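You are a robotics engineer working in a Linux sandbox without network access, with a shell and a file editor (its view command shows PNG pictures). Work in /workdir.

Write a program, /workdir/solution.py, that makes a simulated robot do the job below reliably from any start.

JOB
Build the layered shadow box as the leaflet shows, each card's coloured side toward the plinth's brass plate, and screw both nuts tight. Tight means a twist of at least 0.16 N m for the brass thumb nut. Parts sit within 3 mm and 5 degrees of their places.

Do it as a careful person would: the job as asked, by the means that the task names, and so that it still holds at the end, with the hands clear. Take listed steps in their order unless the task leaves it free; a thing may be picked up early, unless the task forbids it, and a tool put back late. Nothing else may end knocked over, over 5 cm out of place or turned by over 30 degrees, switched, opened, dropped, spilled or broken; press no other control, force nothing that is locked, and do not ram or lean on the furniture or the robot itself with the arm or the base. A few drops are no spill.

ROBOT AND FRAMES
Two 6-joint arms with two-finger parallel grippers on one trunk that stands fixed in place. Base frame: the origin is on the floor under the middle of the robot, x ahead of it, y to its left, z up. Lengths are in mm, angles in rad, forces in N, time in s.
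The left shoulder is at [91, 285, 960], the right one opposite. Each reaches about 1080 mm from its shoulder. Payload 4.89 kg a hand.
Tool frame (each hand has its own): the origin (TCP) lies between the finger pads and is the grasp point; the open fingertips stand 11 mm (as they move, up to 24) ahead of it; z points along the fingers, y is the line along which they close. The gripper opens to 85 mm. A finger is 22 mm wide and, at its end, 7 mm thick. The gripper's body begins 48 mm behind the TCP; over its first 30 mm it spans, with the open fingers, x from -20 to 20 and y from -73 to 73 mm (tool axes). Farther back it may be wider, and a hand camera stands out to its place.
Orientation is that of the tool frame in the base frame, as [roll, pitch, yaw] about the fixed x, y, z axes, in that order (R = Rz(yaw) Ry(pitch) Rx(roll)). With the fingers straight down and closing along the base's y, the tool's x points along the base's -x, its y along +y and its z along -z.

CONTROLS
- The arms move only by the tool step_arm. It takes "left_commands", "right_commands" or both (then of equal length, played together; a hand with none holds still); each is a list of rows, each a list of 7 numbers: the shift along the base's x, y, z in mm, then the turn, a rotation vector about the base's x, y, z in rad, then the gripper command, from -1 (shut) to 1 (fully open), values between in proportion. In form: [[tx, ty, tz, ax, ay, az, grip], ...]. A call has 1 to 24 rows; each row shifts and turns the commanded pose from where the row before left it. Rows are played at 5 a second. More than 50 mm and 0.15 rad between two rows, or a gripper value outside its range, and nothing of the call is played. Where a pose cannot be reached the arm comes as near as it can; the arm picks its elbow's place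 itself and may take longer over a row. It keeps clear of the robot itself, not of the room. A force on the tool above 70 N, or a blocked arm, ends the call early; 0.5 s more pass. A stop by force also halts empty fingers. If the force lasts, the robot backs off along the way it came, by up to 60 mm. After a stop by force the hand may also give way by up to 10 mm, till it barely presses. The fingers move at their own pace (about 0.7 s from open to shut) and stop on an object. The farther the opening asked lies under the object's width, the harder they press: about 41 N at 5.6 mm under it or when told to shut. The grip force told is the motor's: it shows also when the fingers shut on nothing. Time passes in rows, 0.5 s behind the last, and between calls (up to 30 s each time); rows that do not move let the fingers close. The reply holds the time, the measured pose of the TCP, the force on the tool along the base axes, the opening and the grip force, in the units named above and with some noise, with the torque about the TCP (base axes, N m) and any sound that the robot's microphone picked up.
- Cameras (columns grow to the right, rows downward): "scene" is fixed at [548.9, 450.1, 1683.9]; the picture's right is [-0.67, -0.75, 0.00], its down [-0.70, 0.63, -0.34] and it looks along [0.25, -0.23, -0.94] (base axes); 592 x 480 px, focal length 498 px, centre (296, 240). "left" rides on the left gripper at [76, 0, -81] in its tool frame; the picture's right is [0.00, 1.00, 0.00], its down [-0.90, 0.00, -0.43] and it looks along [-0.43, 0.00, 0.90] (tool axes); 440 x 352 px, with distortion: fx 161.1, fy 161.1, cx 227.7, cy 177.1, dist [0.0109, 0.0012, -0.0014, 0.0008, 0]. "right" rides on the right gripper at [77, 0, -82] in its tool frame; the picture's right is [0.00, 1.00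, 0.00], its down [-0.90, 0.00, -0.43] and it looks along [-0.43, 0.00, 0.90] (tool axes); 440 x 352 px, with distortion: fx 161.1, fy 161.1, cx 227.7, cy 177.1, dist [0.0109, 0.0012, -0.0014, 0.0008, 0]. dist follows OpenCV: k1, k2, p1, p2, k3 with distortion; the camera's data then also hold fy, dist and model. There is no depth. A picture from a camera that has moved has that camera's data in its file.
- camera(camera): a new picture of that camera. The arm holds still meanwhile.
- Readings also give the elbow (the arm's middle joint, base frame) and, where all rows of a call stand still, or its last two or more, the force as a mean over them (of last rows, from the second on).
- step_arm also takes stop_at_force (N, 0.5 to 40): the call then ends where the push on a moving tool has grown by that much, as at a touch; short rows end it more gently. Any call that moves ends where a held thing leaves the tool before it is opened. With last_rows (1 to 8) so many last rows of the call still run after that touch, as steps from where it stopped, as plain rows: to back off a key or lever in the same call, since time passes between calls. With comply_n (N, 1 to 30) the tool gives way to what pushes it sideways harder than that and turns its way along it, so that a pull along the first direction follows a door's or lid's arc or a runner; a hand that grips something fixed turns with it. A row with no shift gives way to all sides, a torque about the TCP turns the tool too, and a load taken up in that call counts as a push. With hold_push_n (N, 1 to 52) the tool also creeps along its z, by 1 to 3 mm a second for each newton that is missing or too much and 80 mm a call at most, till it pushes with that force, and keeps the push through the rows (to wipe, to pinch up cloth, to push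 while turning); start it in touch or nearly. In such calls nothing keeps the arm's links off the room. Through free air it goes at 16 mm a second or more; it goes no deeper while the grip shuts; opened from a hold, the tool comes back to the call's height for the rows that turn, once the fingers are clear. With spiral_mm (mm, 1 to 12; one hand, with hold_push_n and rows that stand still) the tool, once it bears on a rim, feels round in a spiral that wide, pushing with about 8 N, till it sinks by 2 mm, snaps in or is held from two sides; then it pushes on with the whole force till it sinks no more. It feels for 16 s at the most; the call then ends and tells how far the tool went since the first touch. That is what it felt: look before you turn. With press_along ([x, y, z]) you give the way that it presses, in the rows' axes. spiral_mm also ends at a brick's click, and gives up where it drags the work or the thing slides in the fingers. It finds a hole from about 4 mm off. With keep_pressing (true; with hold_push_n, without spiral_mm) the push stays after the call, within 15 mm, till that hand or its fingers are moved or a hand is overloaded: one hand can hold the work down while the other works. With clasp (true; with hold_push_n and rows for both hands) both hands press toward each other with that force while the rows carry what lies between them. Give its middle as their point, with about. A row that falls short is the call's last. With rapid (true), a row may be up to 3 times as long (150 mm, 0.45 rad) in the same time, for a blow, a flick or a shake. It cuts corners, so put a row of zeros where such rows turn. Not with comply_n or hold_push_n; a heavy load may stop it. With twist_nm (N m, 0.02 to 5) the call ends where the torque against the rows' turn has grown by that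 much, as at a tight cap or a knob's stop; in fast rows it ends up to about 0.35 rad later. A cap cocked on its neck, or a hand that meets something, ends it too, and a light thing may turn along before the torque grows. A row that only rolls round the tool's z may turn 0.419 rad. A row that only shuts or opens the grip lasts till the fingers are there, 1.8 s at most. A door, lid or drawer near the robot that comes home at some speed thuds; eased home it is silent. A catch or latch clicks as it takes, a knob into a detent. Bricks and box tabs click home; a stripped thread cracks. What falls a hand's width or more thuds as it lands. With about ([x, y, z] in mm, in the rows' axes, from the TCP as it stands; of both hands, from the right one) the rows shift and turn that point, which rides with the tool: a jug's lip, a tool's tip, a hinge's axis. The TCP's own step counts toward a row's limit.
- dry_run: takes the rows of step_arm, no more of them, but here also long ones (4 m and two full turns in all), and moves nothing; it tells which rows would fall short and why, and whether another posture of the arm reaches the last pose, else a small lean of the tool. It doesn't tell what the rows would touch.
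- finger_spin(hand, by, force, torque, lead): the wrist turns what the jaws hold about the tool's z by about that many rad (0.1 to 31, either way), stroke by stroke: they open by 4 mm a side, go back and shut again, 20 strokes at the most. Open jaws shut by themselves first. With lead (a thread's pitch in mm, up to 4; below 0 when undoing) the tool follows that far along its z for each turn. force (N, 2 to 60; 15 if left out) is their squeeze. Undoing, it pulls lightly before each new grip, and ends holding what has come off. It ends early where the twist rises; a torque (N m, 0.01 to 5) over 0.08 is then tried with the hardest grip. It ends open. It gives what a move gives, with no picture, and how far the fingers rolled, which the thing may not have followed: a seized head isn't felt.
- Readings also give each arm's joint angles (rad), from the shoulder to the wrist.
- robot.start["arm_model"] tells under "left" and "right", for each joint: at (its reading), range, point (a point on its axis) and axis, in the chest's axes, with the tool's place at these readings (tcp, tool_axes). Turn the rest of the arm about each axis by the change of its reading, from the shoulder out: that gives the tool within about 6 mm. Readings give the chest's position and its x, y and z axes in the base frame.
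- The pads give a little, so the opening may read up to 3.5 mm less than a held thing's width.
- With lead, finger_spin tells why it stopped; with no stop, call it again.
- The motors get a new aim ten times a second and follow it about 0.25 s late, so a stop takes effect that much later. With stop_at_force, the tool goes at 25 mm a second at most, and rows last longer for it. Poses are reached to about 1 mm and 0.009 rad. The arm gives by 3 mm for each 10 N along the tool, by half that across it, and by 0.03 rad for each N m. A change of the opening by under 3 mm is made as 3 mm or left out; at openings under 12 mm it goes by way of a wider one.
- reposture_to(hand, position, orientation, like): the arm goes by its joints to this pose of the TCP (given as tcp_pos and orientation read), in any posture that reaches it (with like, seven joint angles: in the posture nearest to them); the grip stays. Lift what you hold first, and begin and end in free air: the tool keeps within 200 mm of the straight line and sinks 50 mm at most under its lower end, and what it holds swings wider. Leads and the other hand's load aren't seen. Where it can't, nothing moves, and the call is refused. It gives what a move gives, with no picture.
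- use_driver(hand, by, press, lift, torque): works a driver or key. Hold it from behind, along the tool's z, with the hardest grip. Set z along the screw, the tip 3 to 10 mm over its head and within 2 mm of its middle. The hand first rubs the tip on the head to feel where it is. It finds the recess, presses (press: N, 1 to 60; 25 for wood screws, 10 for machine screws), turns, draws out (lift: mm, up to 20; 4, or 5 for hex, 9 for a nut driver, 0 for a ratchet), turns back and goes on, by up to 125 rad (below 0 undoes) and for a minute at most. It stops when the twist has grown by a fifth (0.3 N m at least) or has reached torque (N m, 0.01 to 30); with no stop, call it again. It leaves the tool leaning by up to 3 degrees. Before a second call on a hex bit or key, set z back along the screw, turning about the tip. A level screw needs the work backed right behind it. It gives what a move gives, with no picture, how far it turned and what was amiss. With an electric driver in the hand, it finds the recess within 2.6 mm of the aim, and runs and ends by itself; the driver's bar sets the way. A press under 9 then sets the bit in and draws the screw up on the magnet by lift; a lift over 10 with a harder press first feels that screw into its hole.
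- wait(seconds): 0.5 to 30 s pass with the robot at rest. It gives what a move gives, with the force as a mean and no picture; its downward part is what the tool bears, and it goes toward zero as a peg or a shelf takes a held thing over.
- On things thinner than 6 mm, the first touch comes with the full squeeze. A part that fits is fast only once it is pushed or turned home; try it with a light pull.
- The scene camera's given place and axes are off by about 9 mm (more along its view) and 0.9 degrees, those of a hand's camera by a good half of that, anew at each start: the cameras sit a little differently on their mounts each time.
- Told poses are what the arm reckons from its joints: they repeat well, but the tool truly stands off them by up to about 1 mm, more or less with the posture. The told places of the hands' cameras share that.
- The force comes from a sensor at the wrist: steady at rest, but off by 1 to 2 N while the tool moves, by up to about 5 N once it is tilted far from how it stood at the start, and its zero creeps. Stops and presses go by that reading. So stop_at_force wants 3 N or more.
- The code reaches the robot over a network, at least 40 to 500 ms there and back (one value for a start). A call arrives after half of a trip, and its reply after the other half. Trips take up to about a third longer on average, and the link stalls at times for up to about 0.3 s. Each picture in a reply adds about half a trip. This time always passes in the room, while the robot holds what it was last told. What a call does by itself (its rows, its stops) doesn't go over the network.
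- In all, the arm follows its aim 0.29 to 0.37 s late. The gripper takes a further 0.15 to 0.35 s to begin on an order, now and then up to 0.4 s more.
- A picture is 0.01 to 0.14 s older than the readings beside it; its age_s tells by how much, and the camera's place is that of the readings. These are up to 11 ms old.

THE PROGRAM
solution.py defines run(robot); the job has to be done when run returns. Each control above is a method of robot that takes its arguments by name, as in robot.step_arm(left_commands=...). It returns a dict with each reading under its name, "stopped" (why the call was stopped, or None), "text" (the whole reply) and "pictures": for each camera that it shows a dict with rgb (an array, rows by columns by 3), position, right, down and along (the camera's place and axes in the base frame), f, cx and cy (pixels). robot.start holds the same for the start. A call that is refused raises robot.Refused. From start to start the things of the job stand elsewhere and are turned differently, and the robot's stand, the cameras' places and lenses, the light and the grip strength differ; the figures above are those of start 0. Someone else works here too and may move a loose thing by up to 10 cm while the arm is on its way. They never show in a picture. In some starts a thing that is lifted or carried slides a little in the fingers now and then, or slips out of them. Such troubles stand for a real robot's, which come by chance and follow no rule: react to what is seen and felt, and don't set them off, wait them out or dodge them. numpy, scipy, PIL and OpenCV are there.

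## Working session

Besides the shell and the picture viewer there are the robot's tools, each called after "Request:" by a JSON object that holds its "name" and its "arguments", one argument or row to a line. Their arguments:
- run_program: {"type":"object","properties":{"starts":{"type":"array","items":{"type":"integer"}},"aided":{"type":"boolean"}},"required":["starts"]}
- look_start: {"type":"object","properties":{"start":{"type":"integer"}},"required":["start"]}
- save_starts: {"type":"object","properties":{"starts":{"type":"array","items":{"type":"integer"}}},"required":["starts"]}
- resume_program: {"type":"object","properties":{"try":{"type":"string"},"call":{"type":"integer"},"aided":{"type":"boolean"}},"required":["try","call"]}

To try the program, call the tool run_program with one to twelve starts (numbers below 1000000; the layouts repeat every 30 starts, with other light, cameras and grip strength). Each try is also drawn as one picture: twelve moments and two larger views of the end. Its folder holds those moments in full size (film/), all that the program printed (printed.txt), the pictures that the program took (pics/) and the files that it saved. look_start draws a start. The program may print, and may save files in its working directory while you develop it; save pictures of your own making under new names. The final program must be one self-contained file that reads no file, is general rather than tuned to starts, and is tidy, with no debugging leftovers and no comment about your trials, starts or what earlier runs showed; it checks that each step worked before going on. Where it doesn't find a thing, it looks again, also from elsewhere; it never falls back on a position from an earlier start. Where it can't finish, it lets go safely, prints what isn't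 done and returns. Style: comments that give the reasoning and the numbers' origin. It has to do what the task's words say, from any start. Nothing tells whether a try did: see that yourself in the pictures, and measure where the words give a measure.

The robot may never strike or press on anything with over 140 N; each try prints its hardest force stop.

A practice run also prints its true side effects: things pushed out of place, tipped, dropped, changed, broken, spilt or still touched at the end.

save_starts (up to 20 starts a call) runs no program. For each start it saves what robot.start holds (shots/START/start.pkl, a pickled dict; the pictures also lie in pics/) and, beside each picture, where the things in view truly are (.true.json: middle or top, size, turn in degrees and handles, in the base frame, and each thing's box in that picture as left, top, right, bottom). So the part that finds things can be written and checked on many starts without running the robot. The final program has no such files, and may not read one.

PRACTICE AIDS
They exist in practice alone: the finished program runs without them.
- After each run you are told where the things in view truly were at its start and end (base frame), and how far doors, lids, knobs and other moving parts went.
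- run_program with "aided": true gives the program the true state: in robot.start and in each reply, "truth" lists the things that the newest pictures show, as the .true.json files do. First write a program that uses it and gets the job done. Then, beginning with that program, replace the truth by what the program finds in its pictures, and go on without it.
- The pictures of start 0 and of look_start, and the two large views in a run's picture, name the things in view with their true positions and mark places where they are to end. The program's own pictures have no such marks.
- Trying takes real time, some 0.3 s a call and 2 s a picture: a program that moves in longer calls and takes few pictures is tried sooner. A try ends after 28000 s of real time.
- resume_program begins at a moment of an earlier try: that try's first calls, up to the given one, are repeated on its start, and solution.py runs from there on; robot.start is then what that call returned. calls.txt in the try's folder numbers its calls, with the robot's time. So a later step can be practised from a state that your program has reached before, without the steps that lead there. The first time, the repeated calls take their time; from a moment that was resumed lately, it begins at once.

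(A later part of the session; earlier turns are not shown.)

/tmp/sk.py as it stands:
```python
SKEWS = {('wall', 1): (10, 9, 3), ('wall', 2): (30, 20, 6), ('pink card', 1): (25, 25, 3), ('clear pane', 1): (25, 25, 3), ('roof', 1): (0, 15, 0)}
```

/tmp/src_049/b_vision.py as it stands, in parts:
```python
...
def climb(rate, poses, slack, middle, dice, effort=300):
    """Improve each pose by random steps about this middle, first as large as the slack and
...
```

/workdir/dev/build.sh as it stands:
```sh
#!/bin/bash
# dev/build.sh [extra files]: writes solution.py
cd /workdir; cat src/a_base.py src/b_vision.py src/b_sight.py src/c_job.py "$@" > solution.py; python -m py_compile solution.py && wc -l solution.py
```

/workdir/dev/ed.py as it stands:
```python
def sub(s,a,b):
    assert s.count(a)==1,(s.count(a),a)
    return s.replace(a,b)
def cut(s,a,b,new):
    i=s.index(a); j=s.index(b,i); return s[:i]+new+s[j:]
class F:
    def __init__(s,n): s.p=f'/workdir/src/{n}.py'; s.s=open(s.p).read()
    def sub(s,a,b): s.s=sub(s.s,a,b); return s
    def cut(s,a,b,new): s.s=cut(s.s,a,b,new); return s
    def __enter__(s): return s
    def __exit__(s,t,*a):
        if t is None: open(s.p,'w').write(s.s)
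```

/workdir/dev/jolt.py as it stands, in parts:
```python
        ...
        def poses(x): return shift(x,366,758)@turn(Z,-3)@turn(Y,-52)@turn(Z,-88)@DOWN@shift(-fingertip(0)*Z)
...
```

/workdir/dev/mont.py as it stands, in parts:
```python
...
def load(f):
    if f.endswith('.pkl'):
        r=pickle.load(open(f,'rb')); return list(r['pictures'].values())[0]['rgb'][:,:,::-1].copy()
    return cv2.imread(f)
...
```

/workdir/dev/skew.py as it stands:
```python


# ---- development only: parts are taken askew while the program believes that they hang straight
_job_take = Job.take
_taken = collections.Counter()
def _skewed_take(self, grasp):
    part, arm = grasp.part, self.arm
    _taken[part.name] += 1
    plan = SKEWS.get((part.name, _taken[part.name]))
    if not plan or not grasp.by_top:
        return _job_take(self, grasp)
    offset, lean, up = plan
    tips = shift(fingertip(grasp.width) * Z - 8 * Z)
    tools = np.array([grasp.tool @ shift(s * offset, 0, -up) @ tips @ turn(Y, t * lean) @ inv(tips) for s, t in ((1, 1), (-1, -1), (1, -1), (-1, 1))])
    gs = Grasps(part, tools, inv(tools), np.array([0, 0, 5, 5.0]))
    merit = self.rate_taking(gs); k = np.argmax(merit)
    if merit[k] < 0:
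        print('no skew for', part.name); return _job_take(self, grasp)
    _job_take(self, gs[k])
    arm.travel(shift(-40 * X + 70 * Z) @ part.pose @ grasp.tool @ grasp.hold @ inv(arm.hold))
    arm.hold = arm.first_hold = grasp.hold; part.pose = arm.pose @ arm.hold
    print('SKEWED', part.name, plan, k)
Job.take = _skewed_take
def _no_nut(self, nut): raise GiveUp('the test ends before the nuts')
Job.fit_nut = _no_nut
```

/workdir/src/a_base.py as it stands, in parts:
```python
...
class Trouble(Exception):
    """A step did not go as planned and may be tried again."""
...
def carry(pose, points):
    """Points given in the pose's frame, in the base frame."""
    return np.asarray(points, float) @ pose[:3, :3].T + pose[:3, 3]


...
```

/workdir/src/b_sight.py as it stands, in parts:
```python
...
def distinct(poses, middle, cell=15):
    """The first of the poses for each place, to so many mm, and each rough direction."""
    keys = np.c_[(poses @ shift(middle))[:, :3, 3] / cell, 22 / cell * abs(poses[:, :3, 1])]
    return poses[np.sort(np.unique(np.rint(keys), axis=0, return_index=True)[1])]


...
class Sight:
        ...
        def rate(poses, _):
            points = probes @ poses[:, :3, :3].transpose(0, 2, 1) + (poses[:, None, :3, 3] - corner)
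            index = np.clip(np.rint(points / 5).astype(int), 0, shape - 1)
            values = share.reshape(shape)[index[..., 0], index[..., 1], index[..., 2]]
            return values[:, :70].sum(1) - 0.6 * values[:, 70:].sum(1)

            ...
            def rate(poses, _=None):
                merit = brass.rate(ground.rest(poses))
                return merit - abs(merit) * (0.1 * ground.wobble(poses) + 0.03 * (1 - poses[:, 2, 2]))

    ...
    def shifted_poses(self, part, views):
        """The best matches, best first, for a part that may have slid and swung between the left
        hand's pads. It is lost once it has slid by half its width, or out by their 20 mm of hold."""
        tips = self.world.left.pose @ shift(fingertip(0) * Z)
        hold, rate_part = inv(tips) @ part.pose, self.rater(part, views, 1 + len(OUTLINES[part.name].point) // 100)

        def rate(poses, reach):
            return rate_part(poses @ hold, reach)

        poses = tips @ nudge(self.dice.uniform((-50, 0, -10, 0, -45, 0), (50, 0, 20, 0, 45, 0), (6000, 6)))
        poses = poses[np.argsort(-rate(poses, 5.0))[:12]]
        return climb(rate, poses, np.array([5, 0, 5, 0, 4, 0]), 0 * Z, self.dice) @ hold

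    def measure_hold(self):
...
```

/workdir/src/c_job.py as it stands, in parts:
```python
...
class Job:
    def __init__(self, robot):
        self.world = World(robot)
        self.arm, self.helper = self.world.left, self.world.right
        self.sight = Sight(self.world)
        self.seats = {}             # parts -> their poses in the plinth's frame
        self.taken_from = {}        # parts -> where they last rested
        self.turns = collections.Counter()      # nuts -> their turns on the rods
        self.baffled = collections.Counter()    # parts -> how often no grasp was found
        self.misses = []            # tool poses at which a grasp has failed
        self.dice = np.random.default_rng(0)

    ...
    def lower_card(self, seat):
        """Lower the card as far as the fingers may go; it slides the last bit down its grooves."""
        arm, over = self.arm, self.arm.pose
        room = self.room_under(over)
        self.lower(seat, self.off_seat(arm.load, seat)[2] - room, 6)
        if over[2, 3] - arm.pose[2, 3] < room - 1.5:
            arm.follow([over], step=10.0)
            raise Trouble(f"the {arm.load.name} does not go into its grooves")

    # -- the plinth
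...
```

View /tmp/p.png

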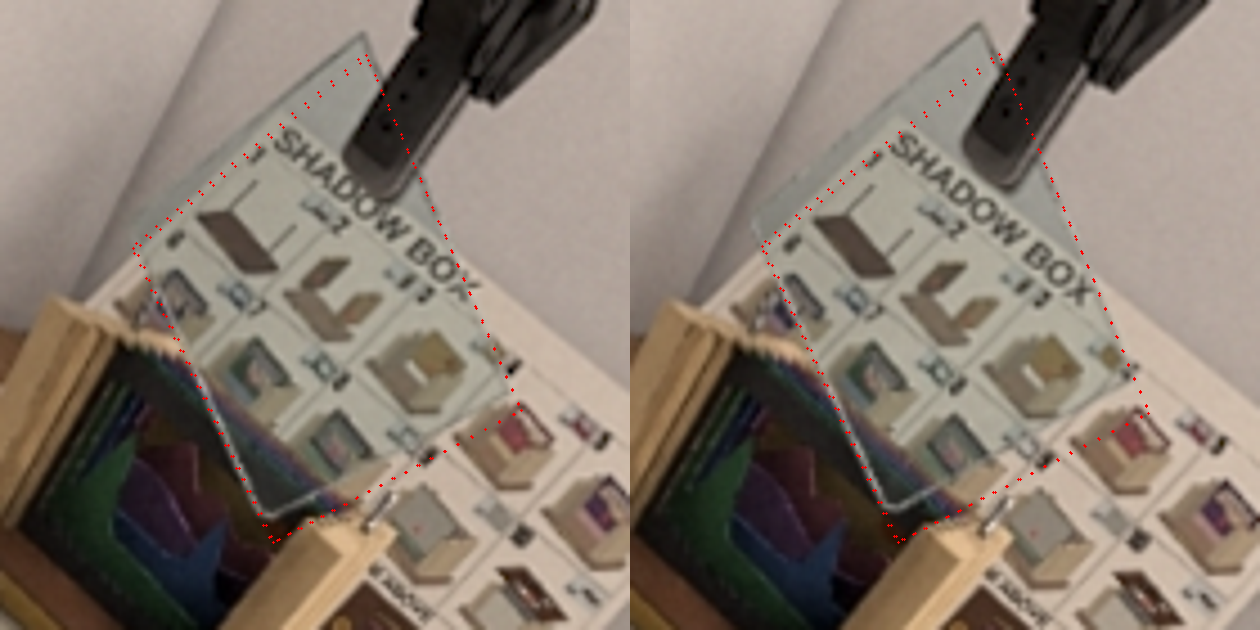

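```bash
cd /workdir; python - <<'EOF'
exec(open('/workdir/dev/ed.py').read())
with F('b_sight') as f:
    f.sub('''        poses = poses[np.argsort(-rate(poses, 5.0))[:12]]
        return climb(rate, poses, np.array([5, 0, 5, 0, 4, 0]), 0 * Z, self.dice) @ hold
''','''        poses = distinct(poses[np.argsort(-rate(poses, 5.0))], carry(hold, part.middle), 6)[:16]
        return climb(rate, poses, np.array([5, 0, 5, 0, 4, 0]), 0 * Z, self.dice, 1000) @ hold
''')
with F('c_job') as f:
    f.sub('''        self.misses = []  ''','''        self.refusals = collections.Counter()   # cards -> how often they have not gone into their grooves
        self.misses = []  ''')
    f.sub('''            raise Trouble(f"the {arm.load.name} does not go into its grooves")
''','''            # A new look from the same place mostly helps; if not, that look is what misleads.
            self.refusals[arm.load] += 1
            trouble = Trouble if self.refusals[arm.load] % 2 else Misfit
            raise trouble(f"the {arm.load.name} does not go into its grooves")
''')
EOF
export OMP_NUM_THREADS=1 OPENBLAS_NUM_THREADS=1; nproc; cd /tmp
python /workdir/dev/b12.py /workdir/src 054_start530:13:19:27:29:48:75:77:79:81:83:85 > o1 2>&1 &
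python /workdir/dev/b12.py /workdir/src 030_start407:56:61:63 030_start408:57 035_start421:52 035_start435:51 035_start440:40:42:44:46 > o2 2>&1 &
L=$(cd /workdir; grep -H " measure_hold " runs/027*/log.txt runs/035*/log.txt runs/026*/log.txt | sed -E 's#runs/([^/]*)/log.txt:t=[0-9]+ \#([0-9]+) .*#\1:\2#' | awk 'NR%3==0'); echo $L | wc -w
timeout 500 python /workdir/dev/b12.py /workdir/src $L > o3 2>&1 &
timeout 500 python /workdir/dev/b12.py /tmp/src_049 $L > o4 2>&1 &
wait; cat o1 o2; paste -d'|' <(cut -c1-125 o3) <(sed -E 's/.*(None|Trouble|NoWay) /\1 /' o4 | cut -c1-45)
```

```text
1
26
054_start530 013_measure wall None sup 0.50 yaw -130 tilt 8.8 moved 22.1 err [-2.9 -0.7  3.4] true yaw -130.0 tilt 8 13s
054_start530 019_measure wall None sup 0.46 yaw -131 tilt 19.4 moved 57.3 err [-0.4 -1.6  3.5] true yaw -130.0 tilt 20 14s
054_start530 027_measure wall None sup 0.45 yaw -131 tilt 19.3 moved 57.3 err [ 0.1 -1.9  3.6] true yaw -130.0 tilt 20 13s
054_start530 029_measure wall None sup 0.51 yaw 52 tilt 9.0 moved 39.8 err [0.2 0.7 2.3] true yaw 51.0 tilt 9 10s
054_start530 048_views_o pink card True sup 0.65 yaw -90 tilt 25.3 moved 63.3 err [ 0.  -1.1  0.2] true yaw -90.0 tilt 25 3s
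054_start530 075_views_o clear pane True sup 0.43 yaw -90 tilt 23.6 moved 10.8 err [-0.2 -8.  -3.6] true yaw -90.0 tilt 25 3s
054_start530 077_views_o clear pane True sup 0.50 yaw -90 tilt 24.4 moved 9.5 err [ -0.  -10.8  -4.5] true yaw -90.0 tilt 25 2s
054_start530 079_views_o clear pane True sup 0.34 yaw -90 tilt 0.4 moved 3.4 err [-1.   2.7  2.2] true yaw -90.0 tilt 24 3s
054_start530 081_views_o clear pane True sup 0.50 yaw -90 tilt 23.4 moved 5.4 err [ -0.4 -13.5  -5.7] true yaw -90.0 tilt 23 3s
054_start530 083_views_o clear pane True sup 0.48 yaw -90 tilt 23.8 moved 3.3 err [ -1.  -14.3  -5.4] true yaw -90.0 tilt 24 3s
054_start530 085_views_o clear pane True sup 0.45 yaw -90 tilt 26.5 moved 5.4 err [ -1.4 -22.8 -10.9] true yaw -91.0 tilt 23 3s
030_start407 056_views_o clear pane True sup 0.46 yaw -90 tilt 0.5 moved 1.1  4s
030_start407 061_views_o roof True sup 0.45 yaw -90 tilt 4.7 moved 5.6  4s
030_start407 063_views_o roof True sup 0.45 yaw -90 tilt 3.7 moved 4.4  5s
030_start408 057_views_o clear pane True sup 0.44 yaw -92 tilt 0.5 moved 1.4  4s
035_start421 052_views_o clear pane True sup 0.44 yaw -90 tilt 0.3 moved 0.7  2s
035_start435 051_views_o clear pane True sup 0.44 yaw -90 tilt 0.5 moved 0.6  2s
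035_start440 040_views_o green card True sup 0.55 yaw -89 tilt 6.0 moved 23.8  4s
035_start440 042_views_o green card True sup 0.53 yaw -90 tilt 7.9 moved 24.9  5s
035_start440 044_views_o green card True sup 0.53 yaw -90 tilt 9.6 moved 26.5  5s
035_start440 046_views_o green card True sup 0.58 yaw -90 tilt 12.2 moved 28.3  4s
027_start361 070_measure purple card None sup 0.68 yaw -40 tilt 20.1 moved 5.0 err [-0.3 -0.8  2.1] true yaw -40.0 tilt 20 13|None sup 0.67 yaw -40 tilt 20.1 moved 4.9 err
027_start368 025_measure yellow card None sup 0.62 yaw -40 tilt 29.2 moved 1.0 err [-1.   0.3  1.8] true yaw -40.0 tilt 29 12|None sup 0.62 yaw -40 tilt 29.2 moved 0.9 err
027_start368 080_measure clear pane None sup 0.54 yaw -39 tilt 2.9 moved 1.9 err [-2.3 -0.2  1. ] true yaw -40.0 tilt 0 13s|None sup 0.53 yaw -39 tilt 2.8 moved 2.0 err 
027_start373 045_measure purple card None sup 0.63 yaw -40 tilt 40.3 moved 2.2 err [-2.2 -0.6  1.2] true yaw -40.0 tilt 40 10|None sup 0.63 yaw -40 tilt 40.3 moved 2.2 err
027_start373 079_measure green card None sup 0.53 yaw 40 tilt 89.0 moved 1.6 err [-1.3  0.5  0.5] true yaw 40.0 tilt 89 10s|None sup 0.53 yaw 40 tilt 88.9 moved 1.4 err 
027_start375 025_measure yellow card None sup 0.55 yaw -40 tilt 8.8 moved 1.9 err [ 0.4 -0.2 -0.4] true yaw -40.0 tilt 9 10s|None sup 0.55 yaw -41 tilt 8.7 moved 2.2 err 
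027_start375 076_measure black card None sup 0.69 yaw -41 tilt 20.8 moved 1.5 err [ 0.7 -0.4  0.6] true yaw -40.0 tilt 21 7s|None sup 0.69 yaw -41 tilt 20.8 moved 1.5 err
027_start379 058_measure green card None sup 0.52 yaw -40 tilt 26.5 moved 4.6 err [ 1.6 -0.4  1.4] true yaw -40.0 tilt 27 6s|None sup 0.52 yaw -40 tilt 26.7 moved 4.6 err
027_start379 090_measure clear pane None sup 0.48 yaw -41 tilt 10.2 moved 3.5 err [ 1.6  0.3 -0.6] true yaw -40.0 tilt 10 6s|None sup 0.50 yaw -41 tilt 10.2 moved 3.6 err
027_start382 072_measure clear pane None sup 0.49 yaw -40 tilt 1.7 moved 2.4 err [ 1.1  0.3 -1.1] true yaw -40.0 tilt 1 6s|None sup 0.46 yaw -41 tilt 1.0 moved 6.9 err 
027_start386 054_measure blue card None sup 0.70 yaw -40 tilt 0.2 moved 1.2 err [1.  0.2 0.7] true yaw -40.0 tilt 0 6s|None sup 0.70 yaw -40 tilt 0.3 moved 1.1 err 
027_start386 091_measure clear pane None sup 0.54 yaw -40 tilt 1.8 moved 3.7 err [ 1.3 -0.6 -0.4] true yaw 140.0 tilt 0 6s|None sup 0.55 yaw -40 tilt 1.9 moved 4.4 err 
026_start330 091_measure yellow card None sup 0.56 yaw -40 tilt 7.8 moved 3.5 err [-1.   0.5  0.7] true yaw -40.0 tilt 8 6s|None sup 0.56 yaw -40 tilt 7.9 moved 3.4 err 
026_start334 030_measure pink card None sup 0.53 yaw -39 tilt 30.3 moved 2.1 err [-1.2  0.6  0.5] true yaw -40.0 tilt 30 6s|None sup 0.53 yaw -38 tilt 30.3 moved 1.8 err
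026_start336 041_measure purple card None sup 0.68 yaw -39 tilt 29.9 moved 5.4 err [-2.2  0.6  2.7] true yaw -40.0 tilt 30 6s|None sup 0.68 yaw -39 tilt 29.9 moved 5.4 err
026_start339 026_measure wall None sup 0.46 yaw -131 tilt 1.4 moved 3.1 err [-3.1 -1.9  2.9] true yaw -130.0 tilt 1 6s|None sup 0.46 yaw -131 tilt 1.2 moved 3.3 err
026_start339 095_measure clear pane None sup 0.60 yaw -39 tilt 41.4 moved 5.4 err [0.3 0.2 1. ] true yaw -40.0 tilt 138 6s|None sup 0.62 yaw -40 tilt 42.1 moved 6.3 err
026_start343 034_measure pink card None sup 0.42 yaw -41 tilt 87.3 moved 1.8 err [-0.5 -1.4  1.8] true yaw -40.0 tilt 90 6s|None sup 0.44 yaw -42 tilt 87.1 moved 2.8 err
026_start343 040_measure pink card None sup 0.43 yaw -39 tilt 88.2 moved 2.6 err [-2.3 -0.8  1.8] true yaw -40.0 tilt 90 6s|None sup 0.38 yaw -41 tilt 87.2 moved 3.3 err
026_start343 046_measure pink card None sup 0.52 yaw 79 tilt 91.2 moved 1.6 err [ 0.1 -0.4  2.6] true yaw 80.0 tilt 89 6s|None sup 0.53 yaw 80 tilt 91.3 moved 1.6 err 
026_start347 051_measure purple card None sup 0.49 yaw -159 tilt 105.3 moved 12.2 err [-0.2  0.4 -0.3] true yaw -160.0 tilt 1|None sup 0.49 yaw -160 tilt 104.9 moved 11.9 
026_start347 057_measure purple card None sup 0.43 yaw 179 tilt 105.7 moved 7.7 err [ 1.3  3.  -1.4] true yaw -180.0 tilt 107|None sup 0.42 yaw 179 tilt 105.6 moved 7.2 er
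026_start347 063_measure purple card None sup 0.44 yaw 179 tilt 106.5 moved 2.6 err [ 1.1  3.1 -1.6] true yaw -180.0 tilt 107|None sup 0.48 yaw 180 tilt 106.6 moved 0.7 er
026_start348 066_measure blue card None sup 0.52 yaw -140 tilt 97.6 moved 6.9 err [ 0.  -0.5  0.4] true yaw -140.0 tilt 97 6s|None sup 0.52 yaw -140 tilt 97.6 moved 6.8 er
026_start348 072_measure blue card None sup 0.48 yaw -159 tilt 99.0 moved 0.5 err [ 0.5 -2.2 -0.2] true yaw -160.0 tilt 96 6s|None sup 0.48 yaw -160 tilt 97.5 moved 0.8 er
026_start348 078_measure blue card None sup 0.52 yaw -160 tilt 96.6 moved 3.0 err [-0.1 -1.8  0.4] true yaw -160.0 tilt 94 6s|None sup 0.49 yaw -160 tilt 96.9 moved 1.7 er
```

```bash
cd /workdir; dev/build.sh dev/spy.py dev/skew.py /tmp/sk.py
```

```text
2995 solution.py
```

Request:
{"name": "resume_program", "arguments": {
  "try": "050_start530",
  "call": 1,
  "aided": true
}}

```text
start 530: the program ran to its end; ended at 688 s after 355 calls; force stops 0; side effects: none; picture: runs/055_start530/film.png
truly, at the start (base frame, mm): weighted plinth middle [855.0, 255.0, 820.0], turned -90.0 degrees; grooved side wall middle [719.0, 73.0, 799.0], turned 180.0 degrees; grooved side wall middle [659.0, 73.0, 799.0], turned 0.0 degrees; yellow sky card middle [790.0, 437.0, 799.0], turned -90.0 degrees; pink mountain card middle [795.0, 73.0, 799.0], turned -90.0 degrees; purple hill card middle [930.0, 437.0, 799.0], turned -90.0 degrees; blue sail card middle [930.0, 73.0, 799.0], turned -90.0 degrees; green tree card middle [860.0, 437.0, 799.0], turned -90.0 degrees; black grass card middle [720.0, 437.0, 799.0], turned -90.0 degrees; clear pane middle [862.0, 73.0, 799.0], turned -90.0 degrees; crested roof middle [694.0, 255.0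, 768.0], turned -90.0 degrees; brass thumb nut middle [958.0, 547.0, 747.0], turned 123.0 degrees; brass thumb nut middle [639.0, 505.0, 756.0], turned 104.0 degrees
truly, at the end (base frame, mm): weighted plinth middle [855.0, 255.0, 820.0], turned -90.0 degrees; grooved side wall middle [855.0, 188.0, 819.0], turned 90.0 degrees; grooved side wall middle [855.0, 322.0, 819.0], turned -91.0 degrees; yellow sky card middle [897.0, 255.0, 819.0], turned -90.0 degrees; pink mountain card middle [883.0, 255.0, 819.0], turned -90.0 degrees; purple hill card middle [868.0, 255.0, 819.0], turned -90.0 degrees; blue sail card middle [855.0, 256.0, 819.0], turned -90.0 degrees; green tree card middle [841.0, 255.0, 819.0], turned -90.0 degrees; black grass card middle [826.0, 256.0, 819.0], turned -90.0 degrees; clear pane middle [813.0, 256.0, 819.0], turned -90.0 degrees; crested roof middle [855.0, 255.0, 889.0], turned -90.0 degrees; brass thumb nut middle [958.0, 547.0, 747.0], turned 123.0 degrees; brass thumb nut middle [639.0, 505.0, 756.0], turned 104.0 degrees
SKEWED wall (10, 9, 3) 0
Trying again, because the wall has shifted in the fingers.
SKEWED wall (30, 20, 6) 0
Trying again, because the wall has shifted in the fingers.
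Trying again, because the yellow card does not go into its grooves.
SKEWED pink card (25, 25, 3) 0
Looking for it, because the green card slipped out of the fingers.
SKEWED clear pane (25, 25, 3) 2
SKEWED roof (0, 15, 0) 0
Stopped, because the test ends before the nuts. Not fitted: nut, nut.
```

```bash
cd /workdir; echo "SKEWS = {('wall', 1): (35, 30, 8), ('wall', 2): (0, 5, 4), ('yellow card', 1): (10, 12, 5), ('black card', 1): (30, 30, 5), ('clear pane', 1): (8, 10, 4), ('roof', 1): (4, 8, 2)}" > /tmp/sk2.py; dev/build.sh dev/spy.py dev/skew.py /tmp/sk2.py
```

```text
2995 solution.py
```

Request:
{"name": "resume_program", "arguments": {
  "try": "050_start518",
  "call": 1,
  "aided": true
}}

```text
start 518: the program ran to its end; ended at 771 s after 374 calls; force stops 0; side effects: none; picture: runs/056_start518/film.png
truly, at the start (base frame, mm): weighted plinth middle [855.0, 305.0, 820.0], turned -90.0 degrees; grooved side wall middle [719.0, 123.0, 799.0], turned 180.0 degrees; grooved side wall middle [659.0, 123.0, 799.0], turned 0.0 degrees; yellow sky card middle [790.0, 487.0, 799.0], turned -90.0 degrees; pink mountain card middle [795.0, 123.0, 799.0], turned -90.0 degrees; purple hill card middle [930.0, 487.0, 799.0], turned -90.0 degrees; blue sail card middle [930.0, 123.0, 799.0], turned -90.0 degrees; green tree card middle [860.0, 487.0, 799.0], turned -90.0 degrees; black grass card middle [720.0, 487.0, 799.0], turned -90.0 degrees; clear pane middle [862.0, 123.0, 799.0], turned -90.0 degrees; crested roof middle [694.0, 305.0, 768.0], turned -90.0 degrees; brass thumb nut middle [753.0, 538.0, 756.0], turned 154.0 degrees; brass thumb nut middle [601.0, 396.0, 750.0], turned 165.0 degrees; cream project board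 middle [790.0, 305.0, 754.0], turned -90.0 degrees
truly, at the end (base frame, mm): weighted plinth middle [855.0, 305.0, 820.0], turned -90.0 degrees; grooved side wall middle [855.0, 238.0, 819.0], turned 90.0 degrees; grooved side wall middle [855.0, 372.0, 819.0], turned -90.0 degrees; yellow sky card middle [897.0, 305.0, 819.0], turned -90.0 degrees; pink mountain card middle [883.0, 305.0, 819.0], turned -90.0 degrees; purple hill card middle [869.0, 305.0, 819.0], turned -90.0 degrees; blue sail card middle [855.0, 304.0, 819.0], turned -90.0 degrees; green tree card middle [841.0, 305.0, 819.0], turned -90.0 degrees; black grass card middle [828.0, 305.0, 819.0], turned -90.0 degrees; clear pane middle [813.0, 305.0, 819.0], turned -90.0 degrees; crested roof middle [855.0, 305.0, 889.0], turned 90.0 degrees; brass thumb nut middle [753.0, 538.0, 756.0], turned 154.0 degrees; brass thumb nut middle [600.0, 396.0, 750.0], turned 165.0 degrees; cream project board middle [790.0, 305.0, 754.0], turned -90.0 degrees
SKEWED wall (35, 30, 8) 0
Trying again, because the wall has shifted in the fingers.
SKEWED wall (0, 5, 4) 0
SKEWED yellow card (10, 12, 5) 0
Trying again, because the black card is not where it was.
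SKEWED clear pane (8, 10, 4) 0
SKEWED roof (4, 8, 2) 0
Stopped, because the test ends before the nuts. Not fitted: nut, nut.
```

```bash
cd /workdir; cp /tmp/solution_049.py solution.py; ls runs | tail -2
```

```text
055_start530
056_start518
```

```bash
cd /workdir; export OMP_NUM_THREADS=1 OPENBLAS_NUM_THREADS=1; awk 'length>116 {print FILENAME": "FNR": "length}' src/*.py; dev/build.sh; diff /tmp/solution_049.py solution.py; grep -c "development only" solution.py; (cd /tmp; timeout 400 python /workdir/dev/mock.py 0 2>&1 | tail -2 | cut -c1-260); cp solution.py /tmp/solution_057.py; rm -rf /tmp/src_057; cp -r src /tmp/src_057
```

```text
2865 solution.py
32a33,36
> class Misfit(Trouble):
>     """The carried part may no longer sit in the fingers as it is thought to."""
> 
> 
1079,1084d1082
< def swung(tool, pose):
<     """The poses of a slab that has swung in its plane about the fingertips."""
<     tips = tool @ shift(fingertip(0) * Z)
<     return tips @ turn(Y, np.arange(-40, 41, 8)) @ inv(tips) @ pose
< 
< 
1629a1628,1640
>     def shifted_poses(self, part, views):
>         """The best matches, best first, for a part that may have slid and swung between the left
>         hand's pads. It is lost once it has slid by half its width, or out by their 20 mm of hold."""
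>         tips = self.world.left.pose @ shift(fingertip(0) * Z)
>         hold, rate_part = inv(tips) @ part.pose, self.rater(part, views, 1 + len(OUTLINES[part.name].point) // 100)
> 
>         def rate(poses, reach):
>             return rate_part(poses @ hold, reach)
> 
>         poses = tips @ nudge(self.dice.uniform((-50, 0, -10, 0, -45, 0), (50, 0, 20, 0, 45, 0), (6000, 6)))
>         poses = distinct(poses[np.argsort(-rate(poses, 5.0))], carry(hold, part.middle), 6)[:16]
>         return climb(rate, poses, np.array([5, 0, 5, 0, 4, 0]), 0 * Z, self.dice, 1000) @ hold
> 
1645c1656
<         if not self.match(part, views, swung(arm.pose, part.pose)):
---
>         if not self.match(part, views, np.array([part.pose, *self.shifted_poses(part, views)])):
1666,1669c1677,1682
<         if not found and load.kind == "card":       # one that has slid down to its rim can swing, too
<             poses = np.concatenate([swung(arm.pose, shift(-6 * Z) @ pose) for pose in slid[1:]])
<             poses = climb(self.rater(load, views), poses, np.array([6, 0, 6, 0, 6, 0]), load.middle, self.dice)
<             found = self.refit(load, views, IN_HAND["card"], poses[:2])
---
>         if load.kind != "nut" and self.support([load], views) < BEYOND_DOUBT:
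>             # One that has swung still matches in part. A wall is seen edge-on, which does not tell how far.
>             starts = np.array([load.pose, *self.shifted_poses(load, views)[:2]])
>             found = load.kind != "wall" and self.refit(load, views, IN_HAND[load.kind], starts)
>             if not found:
>                 raise Misfit(f"the {load.name} has shifted in the fingers")
2067a2081
>         self.refusals = collections.Counter()   # cards -> how often they have not gone into their grooves
2255c2269
<         raise Trouble(f"the {load.name} does not go onto its rod")
---
>         raise Misfit(f"the {load.name} does not go onto its rod")
2271c2285
<         raise Trouble("the roof does not go onto its rods")
---
>         raise Misfit("the roof does not go onto its rods")
2474a2489,2504
>         try:
>             self.insert(part, seat)
>         except Misfit:
>             # If it has swung in the pads, a corner hangs lower. So it is lifted well clear of
>             # the rods, and the next attempt begins by measuring the hold.
>             arm.first_hold = None
>             self.back_off(HOVER[part.kind] + 25 - self.off_seat(part, seat)[2])
>             raise
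>         arm.release(AJAR[part.kind])
>         part.pose = self.plinth.pose @ seat
>         self.back_off()
>         # Close to the camera, things look up to 2 mm higher than they are.
>         if self.sight.height_over_seat(part, seat) > 2 and not self.press_home(part):
>             raise Trouble(f"the {part.name} does not sit in its place")
> 
>     def insert(self, part, seat):
2484,2489d2513
<         arm.release(AJAR[part.kind])
<         part.pose = self.plinth.pose @ seat
<         self.back_off()
<         # Close to the camera, things look up to 2 mm higher than they are.
<         if self.sight.height_over_seat(part, seat) > 2 and not self.press_home(part):
<             raise Trouble(f"the {part.name} does not sit in its place")
2498c2522,2525
<             raise Trouble(f"the {arm.load.name} does not go into its grooves")
---
>             # A new look from the same place mostly helps; if not, that look is what misleads.
>             self.refusals[arm.load] += 1
>             trouble = Trouble if self.refusals[arm.load] % 2 else Misfit
>             raise trouble(f"the {arm.load.name} does not go into its grooves")
0
   at nut [670. 255. 749.] 0 11  t=556.3 nut tcp [670.  255.  776.3] z [  0.   0. -10.] x [-1.  0.  0.] spare [65.]
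 | OK | sim 715.6 calls 206 cpu 43.9
```

Request:
{"name": "run_program", "arguments": {
  "starts": [540,543,546,549,552,555,558,560,564,567]
}}

```text
start 540: the program ran to its end; ended at 1039 s after 373 calls; force stops 0; side effects: none; picture: runs/057_start540/film.png
truly, at the start (base frame, mm): weighted plinth middle [855.0, 255.0, 820.0], turned -90.0 degrees; grooved side wall middle [719.0, 73.0, 799.0], turned 180.0 degrees; grooved side wall middle [659.0, 73.0, 799.0], turned 0.0 degrees; yellow sky card middle [790.0, 437.0, 799.0], turned -90.0 degrees; pink mountain card middle [795.0, 73.0, 799.0], turned -90.0 degrees; purple hill card middle [930.0, 437.0, 799.0], turned -90.0 degrees; blue sail card middle [930.0, 73.0, 799.0], turned -90.0 degrees; green tree card middle [860.0, 437.0, 799.0], turned -90.0 degrees; black grass card middle [720.0, 437.0, 799.0], turned -90.0 degrees; clear pane middle [862.0, 73.0, 799.0], turned -90.0 degrees; crested roof middle [694.0, 255.0, 768.0], turned -90.0 degrees; brass thumb nut middle [635.0, 558.0, 747.0], turned 175.0 degrees; brass thumb nut middle [822.0, 420.0, 756.0], turned 10.0 degrees; cream project board middle [790.0, 255.0, 754.0], turned -90.0 degrees
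truly, at the end (base frame, mm): weighted plinth middle [854.0, 255.0, 820.0], turned -89.0 degrees; grooved side wall middle [855.0, 188.0, 819.0], turned 91.0 degrees; grooved side wall middle [853.0, 322.0, 819.0], turned -89.0 degrees; yellow sky card middle [896.0, 256.0, 819.0], turned -89.0 degrees; pink mountain card middle [883.0, 255.0, 819.0], turned -89.0 degrees; purple hill card middle [868.0, 256.0, 819.0], turned -89.0 degrees; blue sail card middle [855.0, 255.0, 819.0], turned -89.0 degrees; green tree card middle [841.0, 255.0, 819.0], turned -89.0 degrees; black grass card middle [826.0, 254.0, 819.0], turned -89.0 degrees; clear pane middle [812.0, 255.0, 819.0], turned -89.0 degrees; crested roof middle [854.0, 255.0, 889.0], turned 91.0 degrees; brass thumb nut middle [853.0, 325.0, 885.0], turned 43.0 degrees; brass thumb nut middle [856.0, 185.0, 885.0], turned -9.0 degrees
Trying again, because the nut is not where it was.
Trying again, because the nut is not where it was.
The shadow box is built and both nuts are tight.

start 543: the program ran to its end; ended at 1027 s after 357 calls; force stops 0; side effects: none; picture: runs/057_start543/film.png
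truly, at the start (base frame, mm): weighted plinth middle [855.0, 255.0, 820.0], turned -90.0 degrees; grooved side wall middle [719.0, 73.0, 799.0], turned 180.0 degrees; grooved side wall middle [659.0, 73.0, 799.0], turned 0.0 degrees; yellow sky card middle [790.0, 437.0, 799.0], turned -90.0 degrees; pink mountain card middle [795.0, 73.0, 799.0], turned -90.0 degrees; purple hill card middle [930.0, 437.0, 799.0], turned -90.0 degrees; blue sail card middle [930.0, 73.0, 799.0], turned -90.0 degrees; green tree card middle [860.0, 437.0, 799.0], turned -90.0 degrees; black grass card middle [720.0, 437.0, 799.0], turned -90.0 degrees; clear pane middle [862.0, 73.0, 799.0], turned -90.0 degrees; crested roof middle [694.0, 255.0, 768.0], turned -90.0 degrees; brass thumb nut middle [601.0, 322.0, 749.0], turned 92.0 degrees; brass thumb nut middle [655.0, 559.0, 747.0], turned -111.0 degrees
truly, at the end (base frame, mm): weighted plinth middle [855.0, 255.0, 820.0], turned -90.0 degrees; grooved side wall middle [855.0, 188.0, 819.0], turned 90.0 degrees; grooved side wall middle [855.0, 322.0, 819.0], turned -90.0 degrees; yellow sky card middle [897.0, 255.0, 819.0], turned -90.0 degrees; pink mountain card middle [882.0, 255.0, 819.0], turned -90.0 degrees; purple hill card middle [869.0, 255.0, 819.0], turned -90.0 degrees; blue sail card middle [855.0, 254.0, 819.0], turned -90.0 degrees; green tree card middle [841.0, 255.0, 819.0], turned -90.0 degrees; black grass card middle [827.0, 254.0, 819.0], turned -90.0 degrees; clear pane middle [813.0, 254.0, 819.0], turned -90.0 degrees; crested roof middle [854.0, 254.0, 889.0], turned 90.0 degrees; brass thumb nut middle [855.0, 185.0, 885.0], turned -20.0 degrees; brass thumb nut middle [855.0, 325.0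, 885.0], turned 110.0 degrees
The shadow box is built and both nuts are tight.

start 546: the program ran to its end; ended at 1087 s after 390 calls; force stops 0; side effects: none; picture: runs/057_start546/film.png
truly, at the start (base frame, mm): weighted plinth middle [855.0, 255.0, 820.0], turned -90.0 degrees; grooved side wall middle [719.0, 73.0, 799.0], turned 180.0 degrees; grooved side wall middle [659.0, 73.0, 799.0], turned 0.0 degrees; yellow sky card middle [790.0, 437.0, 799.0], turned -90.0 degrees; pink mountain card middle [795.0, 73.0, 799.0], turned -90.0 degrees; purple hill card middle [930.0, 437.0, 799.0], turned -90.0 degrees; blue sail card middle [930.0, 73.0, 799.0], turned -90.0 degrees; green tree card middle [860.0, 437.0, 799.0], turned -90.0 degrees; black grass card middle [720.0, 437.0, 799.0], turned -90.0 degrees; clear pane middle [862.0, 73.0, 799.0], turned -90.0 degrees; crested roof middle [694.0, 255.0, 768.0], turned -90.0 degrees; brass thumb nut middle [1017.0, 530.0, 747.0], turned 109.0 degrees; brass thumb nut middle [902.0, 475.0, 756.0], turned -3.0 degrees; cream project board middle [790.0, 255.0, 754.0], turned -90.0 degrees
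truly, at the end (base frame, mm): weighted plinth middle [855.0, 255.0, 820.0], turned -90.0 degrees; grooved side wall middle [855.0, 188.0, 819.0], turned 90.0 degrees; grooved side wall middle [855.0, 322.0, 819.0], turned -90.0 degrees; yellow sky card middle [897.0, 255.0, 819.0], turned -90.0 degrees; pink mountain card middle [883.0, 255.0, 819.0], turned -90.0 degrees; purple hill card middle [869.0, 255.0, 819.0], turned -90.0 degrees; blue sail card middle [855.0, 255.0, 819.0], turned -90.0 degrees; green tree card middle [842.0, 255.0, 819.0], turned -90.0 degrees; black grass card middle [828.0, 255.0, 819.0], turned -90.0 degrees; clear pane middle [813.0, 255.0, 819.0], turned -90.0 degrees; crested roof middle [855.0, 256.0, 889.0], turned 90.0 degrees; brass thumb nut middle [856.0, 185.0, 885.0], turned -161.0 degrees; brass thumb nut middle [855.0, 325.0, 885.0], turned 106.0 degrees
Trying again, because the fingers cannot get at the nut.
Trying again, because the fingers cannot get at the nut.
The shadow box is built and both nuts are tight.

start 549: the program ran to its end; ended at 1123 s after 407 calls; force stops 0; side effects: none; picture: runs/057_start549/film.png
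truly, at the start (base frame, mm): weighted plinth middle [905.0, 305.0, 820.0], turned -90.0 degrees; grooved side wall middle [769.0, 123.0, 799.0], turned 180.0 degrees; grooved side wall middle [709.0, 123.0, 799.0], turned 0.0 degrees; yellow sky card middle [840.0, 487.0, 799.0], turned -90.0 degrees; pink mountain card middle [845.0, 123.0, 799.0], turned -90.0 degrees; purple hill card middle [980.0, 487.0, 799.0], turned -90.0 degrees; blue sail card middle [980.0, 123.0, 799.0], turned -90.0 degrees; green tree card middle [910.0, 487.0, 799.0], turned -90.0 degrees; black grass card middle [770.0, 487.0, 799.0], turned -90.0 degrees; clear pane middle [912.0, 123.0, 799.0], turned -90.0 degrees; crested roof middle [744.0, 305.0, 768.0], turned -90.0 degrees; brass thumb nut middle [948.0, 514.0, 756.0], turned 10.0 degrees; brass thumb nut middle [727.0, 516.0, 756.0], turned 81.0 degrees
truly, at the end (base frame, mm): weighted plinth middle [875.0, 305.0, 820.0], turned -90.0 degrees; grooved side wall middle [874.0, 238.0, 819.0], turned 89.0 degrees; grooved side wall middle [875.0, 372.0, 819.0], turned -90.0 degrees; yellow sky card middle [917.0, 305.0, 819.0], turned -90.0 degrees; pink mountain card middle [903.0, 305.0, 819.0], turned -90.0 degrees; purple hill card middle [889.0, 305.0, 819.0], turned -90.0 degrees; blue sail card middle [875.0, 305.0, 819.0], turned -90.0 degrees; green tree card middle [861.0, 305.0, 819.0], turned -90.0 degrees; black grass card middle [847.0, 306.0, 819.0], turned -90.0 degrees; clear pane middle [833.0, 306.0, 819.0], turned -90.0 degrees; crested roof middle [875.0, 306.0, 889.0], turned -90.0 degrees; brass thumb nut middle [874.0, 235.0, 885.0], turned -11.0 degrees; brass thumb nut middle [875.0, 375.0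, 885.0], turned 38.0 degrees
Looking for it, because the pink card slipped out of the fingers.
Trying again, because the nut is not where it was.
The shadow box is built and both nuts are tight.

start 552: the program ran to its end; ended at 966 s after 336 calls; force stops 0; side effects: none; picture: runs/057_start552/film.png
truly, at the start (base frame, mm): weighted plinth middle [855.0, 255.0, 820.0], turned -90.0 degrees; grooved side wall middle [719.0, 73.0, 799.0], turned 180.0 degrees; grooved side wall middle [659.0, 73.0, 799.0], turned 0.0 degrees; yellow sky card middle [790.0, 437.0, 799.0], turned -90.0 degrees; pink mountain card middle [795.0, 73.0, 799.0], turned -90.0 degrees; purple hill card middle [930.0, 437.0, 799.0], turned -90.0 degrees; blue sail card middle [930.0, 73.0, 799.0], turned -90.0 degrees; green tree card middle [860.0, 437.0, 799.0], turned -90.0 degrees; black grass card middle [720.0, 437.0, 799.0], turned -90.0 degrees; clear pane middle [862.0, 73.0, 799.0], turned -90.0 degrees; crested roof middle [694.0, 255.0, 768.0], turned -90.0 degrees; brass thumb nut middle [646.0, 381.0, 756.0], turned 149.0 degrees; brass thumb nut middle [748.0, 401.0, 756.0], turned 88.0 degrees
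truly, at the end (base frame, mm): weighted plinth middle [855.0, 255.0, 820.0], turned -89.0 degrees; grooved side wall middle [856.0, 188.0, 819.0], turned 90.0 degrees; grooved side wall middle [855.0, 322.0, 819.0], turned -89.0 degrees; yellow sky card middle [898.0, 255.0, 819.0], turned -90.0 degrees; pink mountain card middle [883.0, 255.0, 819.0], turned -89.0 degrees; purple hill card middle [869.0, 256.0, 819.0], turned -89.0 degrees; blue sail card middle [855.0, 255.0, 819.0], turned -89.0 degrees; green tree card middle [842.0, 256.0, 819.0], turned -89.0 degrees; black grass card middle [828.0, 255.0, 819.0], turned -89.0 degrees; clear pane middle [814.0, 255.0, 819.0], turned -89.0 degrees; crested roof middle [856.0, 255.0, 889.0], turned 90.0 degrees; brass thumb nut middle [854.0, 325.0, 885.0], turned -38.0 degrees; brass thumb nut middle [856.0, 185.0, 885.0], turned 73.0 degrees
Trying again, because the roof is not where it was.
The shadow box is built and both nuts are tight.

start 555: the program ran to its end; ended at 982 s after 365 calls; force stops 0; side effects: none; picture: runs/057_start555/film.png
truly, at the start (base frame, mm): weighted plinth middle [855.0, 255.0, 820.0], turned -90.0 degrees; grooved side wall middle [719.0, 73.0, 799.0], turned 180.0 degrees; grooved side wall middle [659.0, 73.0, 799.0], turned 0.0 degrees; yellow sky card middle [790.0, 437.0, 799.0], turned -90.0 degrees; pink mountain card middle [795.0, 73.0, 799.0], turned -90.0 degrees; purple hill card middle [930.0, 437.0, 799.0], turned -90.0 degrees; blue sail card middle [930.0, 73.0, 799.0], turned -90.0 degrees; green tree card middle [860.0, 437.0, 799.0], turned -90.0 degrees; black grass card middle [720.0, 437.0, 799.0], turned -90.0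 degrees; clear pane middle [862.0, 73.0, 799.0], turned -90.0 degrees; crested roof middle [694.0, 255.0, 768.0], turned -90.0 degrees; brass thumb nut middle [793.0, 558.0, 747.0], turned 72.0 degrees; brass thumb nut middle [601.0, 79.0, 749.0], turned 168.0 degrees; cream project board middle [790.0, 255.0, 754.0], turned -90.0 degrees
truly, at the end (base frame, mm): weighted plinth middle [855.0, 255.0, 820.0], turned -89.0 degrees; grooved side wall middle [855.0, 188.0, 819.0], turned 91.0 degrees; grooved side wall middle [854.0, 322.0, 819.0], turned -90.0 degrees; yellow sky card middle [897.0, 255.0, 819.0], turned -90.0 degrees; pink mountain card middle [882.0, 255.0, 819.0], turned -89.0 degrees; purple hill card middle [869.0, 255.0, 819.0], turned -89.0 degrees; blue sail card middle [855.0, 254.0, 819.0], turned -89.0 degrees; green tree card middle [840.0, 254.0, 819.0], turned -89.0 degrees; black grass card middle [826.0, 254.0, 819.0], turned -89.0 degrees; clear pane middle [813.0, 253.0, 819.0], turned -89.0 degrees; crested roof middle [854.0, 254.0, 889.0], turned 91.0 degrees; brass thumb nut middle [856.0, 185.0, 885.0], turned 127.0 degrees; brass thumb nut middle [854.0, 325.0, 885.0], turned 175.0 degrees
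Looking for it, because the nut slipped out of the fingers.
The shadow box is built and both nuts are tight.

start 558: the program ran to its end; ended at 1211 s after 424 calls; force stops 0; side effects: none; picture: runs/057_start558/film.png
truly, at the start (base frame, mm): weighted plinth middle [870.0, 242.0, 820.0], turned -176.0 degrees; grooved side wall middle [719.0, 73.0, 799.0], turned 180.0 degrees; grooved side wall middle [659.0, 73.0, 799.0], turned 0.0 degrees; yellow sky card middle [790.0, 437.0, 799.0], turned -90.0 degrees; pink mountain card middle [795.0, 73.0, 799.0], turned -90.0 degrees; purple hill card middle [930.0, 437.0, 799.0], turned -90.0 degrees; blue sail card middle [930.0, 73.0, 799.0], turned -90.0 degrees; green tree card middle [860.0, 437.0, 799.0], turned -90.0 degrees; black grass card middle [720.0, 437.0, 799.0], turned -90.0 degrees; clear pane middle [862.0, 73.0, 799.0], turned -90.0 degrees; crested roof middle [694.0, 255.0, 768.0], turned -90.0 degrees; brass thumb nut middle [626.0, 524.0, 752.0], turned 1.0 degrees; brass thumb nut middle [678.0, 480.0, 756.0], turned -142.0 degrees
truly, at the end (base frame, mm): weighted plinth middle [864.0, 255.0, 820.0], turned -91.0 degrees; grooved side wall middle [865.0, 323.0, 819.0], turned -91.0 degrees; grooved side wall middle [862.0, 188.0, 819.0], turned 89.0 degrees; yellow sky card middle [905.0, 254.0, 819.0], turned -91.0 degrees; pink mountain card middle [892.0, 255.0, 819.0], turned -91.0 degrees; purple hill card middle [877.0, 256.0, 819.0], turned -91.0 degrees; blue sail card middle [863.0, 255.0, 819.0], turned -91.0 degrees; green tree card middle [849.0, 257.0, 819.0], turned -91.0 degrees; black grass card middle [836.0, 257.0, 819.0], turned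 -91.0 degrees; clear pane middle [822.0, 256.0, 819.0], turned -91.0 degrees; crested roof middle [863.0, 256.0, 889.0], turned 89.0 degrees; brass thumb nut middle [865.0, 325.0, 885.0], turned 142.0 degrees; brass thumb nut middle [862.0, 185.0, 885.0], turned -103.0 degrees
Looking for it, because the nut slipped out of the fingers.
The shadow box is built and both nuts are tight.

start 560: the program ran to its end; ended at 1111 s after 400 calls; force stops 0; side effects: none; picture: runs/057_start560/film.png
truly, at the start (base frame, mm): weighted plinth middle [855.0, 255.0, 820.0], turned -90.0 degrees; grooved side wall middle [719.0, 73.0, 799.0], turned 180.0 degrees; grooved side wall middle [659.0, 73.0, 799.0], turned 0.0 degrees; yellow sky card middle [790.0, 437.0, 799.0], turned -90.0 degrees; pink mountain card middle [795.0, 73.0, 799.0], turned -90.0 degrees; purple hill card middle [930.0, 437.0, 799.0], turned -90.0 degrees; blue sail card middle [930.0, 73.0, 799.0], turned -90.0 degrees; green tree card middle [860.0, 437.0, 799.0], turned -90.0 degrees; black grass card middle [720.0, 437.0, 799.0], turned -90.0 degrees; clear pane middle [862.0, 73.0, 799.0], turned -90.0 degrees; crested roof middle [694.0, 255.0, 768.0], turned -90.0 degrees; brass thumb nut middle [958.0, 547.0, 747.0], turned 123.0 degrees; brass thumb nut middle [639.0, 505.0, 756.0], turned 104.0 degrees
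truly, at the end (base frame, mm): weighted plinth middle [855.0, 256.0, 820.0], turned -90.0 degrees; grooved side wall middle [856.0, 189.0, 819.0], turned 90.0 degrees; grooved side wall middle [855.0, 323.0, 819.0], turned -90.0 degrees; yellow sky card middle [898.0, 256.0, 819.0], turned -90.0 degrees; pink mountain card middle [884.0, 255.0, 819.0], turned -90.0 degrees; purple hill card middle [869.0, 257.0, 819.0], turned -90.0 degrees; blue sail card middle [856.0, 256.0, 819.0], turned -90.0 degrees; green tree card middle [841.0, 257.0, 819.0], turned -90.0 degrees; black grass card middle [828.0, 257.0, 819.0], turned -90.0 degrees; clear pane middle [813.0, 255.0, 819.0], turned -90.0 degrees; crested roof middle [855.0, 256.0, 889.0], turned -90.0 degrees; brass thumb nut middle [856.0, 186.0, 885.0], turned 107.0 degrees; brass thumb nut middle [855.0, 326.0, 885.0], turned 81.0 degrees
Looking for it, because the wall slipped out of the fingers.
Looking for it, because the nut slipped out of the fingers.
The shadow box is built and both nuts are tight.

start 564: the program ran to its end; ended at 1081 s after 354 calls; force stops 0; side effects: none; picture: runs/057_start564/film.png
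truly, at the start (base frame, mm): weighted plinth middle [855.0, 255.0, 820.0], turned -90.0 degrees; grooved side wall middle [719.0, 73.0, 799.0], turned 180.0 degrees; grooved side wall middle [659.0, 73.0, 799.0], turned 0.0 degrees; yellow sky card middle [790.0, 437.0, 799.0], turned -90.0 degrees; pink mountain card middle [795.0, 73.0, 799.0], turned -90.0 degrees; purple hill card middle [930.0, 437.0, 799.0], turned -90.0 degrees; blue sail card middle [930.0, 73.0, 799.0], turned -90.0 degrees; green tree card middle [860.0, 437.0, 799.0], turned -90.0 degrees; black grass card middle [720.0, 437.0, 799.0], turned -90.0 degrees; clear pane middle [862.0, 73.0, 799.0], turned -90.0 degrees; crested roof middle [694.0, 255.0, 768.0], turned -90.0 degrees; brass thumb nut middle [601.0, 449.0, 749.0], turned 77.0 degrees; brass thumb nut middle [790.0, 552.0, 747.0], turned 84.0 degrees; cream project board middle [790.0, 255.0, 754.0], turned -90.0 degrees
truly, at the end (base frame, mm): weighted plinth middle [855.0, 255.0, 820.0], turned -91.0 degrees; grooved side wall middle [854.0, 188.0, 819.0], turned 90.0 degrees; grooved side wall middle [856.0, 322.0, 819.0], turned -90.0 degrees; yellow sky card middle [897.0, 255.0, 819.0], turned -91.0 degrees; pink mountain card middle [883.0, 255.0, 819.0], turned -91.0 degrees; purple hill card middle [869.0, 255.0, 819.0], turned -90.0 degrees; blue sail card middle [855.0, 255.0, 819.0], turned -91.0 degrees; green tree card middle [841.0, 255.0, 819.0], turned -91.0 degrees; black grass card middle [827.0, 255.0, 819.0], turned -91.0 degrees; clear pane middle [813.0, 255.0, 819.0], turned -91.0 degrees; crested roof middle [855.0, 255.0, 889.0], turned 90.0 degrees; brass thumb nut middle [855.0, 325.0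, 885.0], turned 37.0 degrees; brass thumb nut middle [854.0, 185.0, 885.0], turned -46.0 degrees
Looking for it, because the nut slipped out of the fingers.
The shadow box is built and both nuts are tight.

start 567: the program ran to its end; ended at 1005 s after 367 calls; force stops 0; side effects: none; picture: runs/057_start567/film.png
truly, at the start (base frame, mm): weighted plinth middle [905.0, 305.0, 820.0], turned -90.0 degrees; grooved side wall middle [769.0, 123.0, 799.0], turned 180.0 degrees; grooved side wall middle [709.0, 123.0, 799.0], turned 0.0 degrees; yellow sky card middle [840.0, 487.0, 799.0], turned -90.0 degrees; pink mountain card middle [845.0, 123.0, 799.0], turned -90.0 degrees; purple hill card middle [980.0, 487.0, 799.0], turned -90.0 degrees; blue sail card middle [980.0, 123.0, 799.0], turned -90.0 degrees; green tree card middle [910.0, 487.0, 799.0], turned -90.0 degrees; black grass card middle [770.0, 487.0, 799.0], turned -90.0 degrees; clear pane middle [912.0, 123.0, 799.0], turned -90.0 degrees; crested roof middle [744.0, 305.0, 768.0], turned -90.0 degrees; brass thumb nut middle [707.0, 458.0, 756.0], turned 79.0 degrees; brass thumb nut middle [652.0, 556.0, 751.0], turned -126.0 degrees
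truly, at the end (base frame, mm): weighted plinth middle [874.0, 305.0, 820.0], turned -87.0 degrees; grooved side wall middle [877.0, 238.0, 819.0], turned 93.0 degrees; grooved side wall middle [871.0, 372.0, 819.0], turned -87.0 degrees; yellow sky card middle [916.0, 307.0, 819.0], turned -87.0 degrees; pink mountain card middle [902.0, 307.0, 819.0], turned -87.0 degrees; purple hill card middle [888.0, 306.0, 819.0], turned -87.0 degrees; blue sail card middle [874.0, 306.0, 819.0], turned -87.0 degrees; green tree card middle [860.0, 305.0, 819.0], turned -87.0 degrees; black grass card middle [847.0, 304.0, 819.0], turned -87.0 degrees; clear pane middle [833.0, 303.0, 819.0], turned -87.0 degrees; crested roof middle [874.0, 306.0, 889.0], turned -87.0 degrees; brass thumb nut middle [871.0, 375.0, 885.0], turned 51.0 degrees; brass thumb nut middle [878.0, 235.0, 885.0], turned 56.0 degrees
Trying again, because the nut is not where it was.
The shadow box is built and both nuts are tight.
```

```bash
cd /workdir; cmp solution.py runs/057_start567/solution.py && echo "solution.py is the tested file"; grep -c -E "development only|pickle|truth|open\(" solution.py; cat runs/057_start*/printed.txt | sort | uniq -c; python - <<'EOF'
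from PIL import Image, ImageDraw
import glob
runs=sorted(glob.glob('/workdir/runs/057_start*'))
W=Image.new('RGB',(400*4,324*3))
for i,r in enumerate(runs):
    im=Image.open(sorted(glob.glob(r+'/film/*.png'))[-1]).convert('RGB').resize((400,324),Image.LANCZOS)
    ImageDraw.Draw(im).text((5,5),r[-3:],fill='red'); W.paste(im,(400*(i%4),324*(i//4)))
W.save('/tmp/ends.png')
EOF
```

```text
solution.py is the tested file
0
      4 Looking for it, because the nut slipped out of the fingers.
      1 Looking for it, because the pink card slipped out of the fingers.
      1 Looking for it, because the wall slipped out of the fingers.
     10 The shadow box is built and both nuts are tight.
      2 Trying again, because the fingers cannot get at the nut.
      4 Trying again, because the nut is not where it was.
      1 Trying again, because the roof is not where it was.
```

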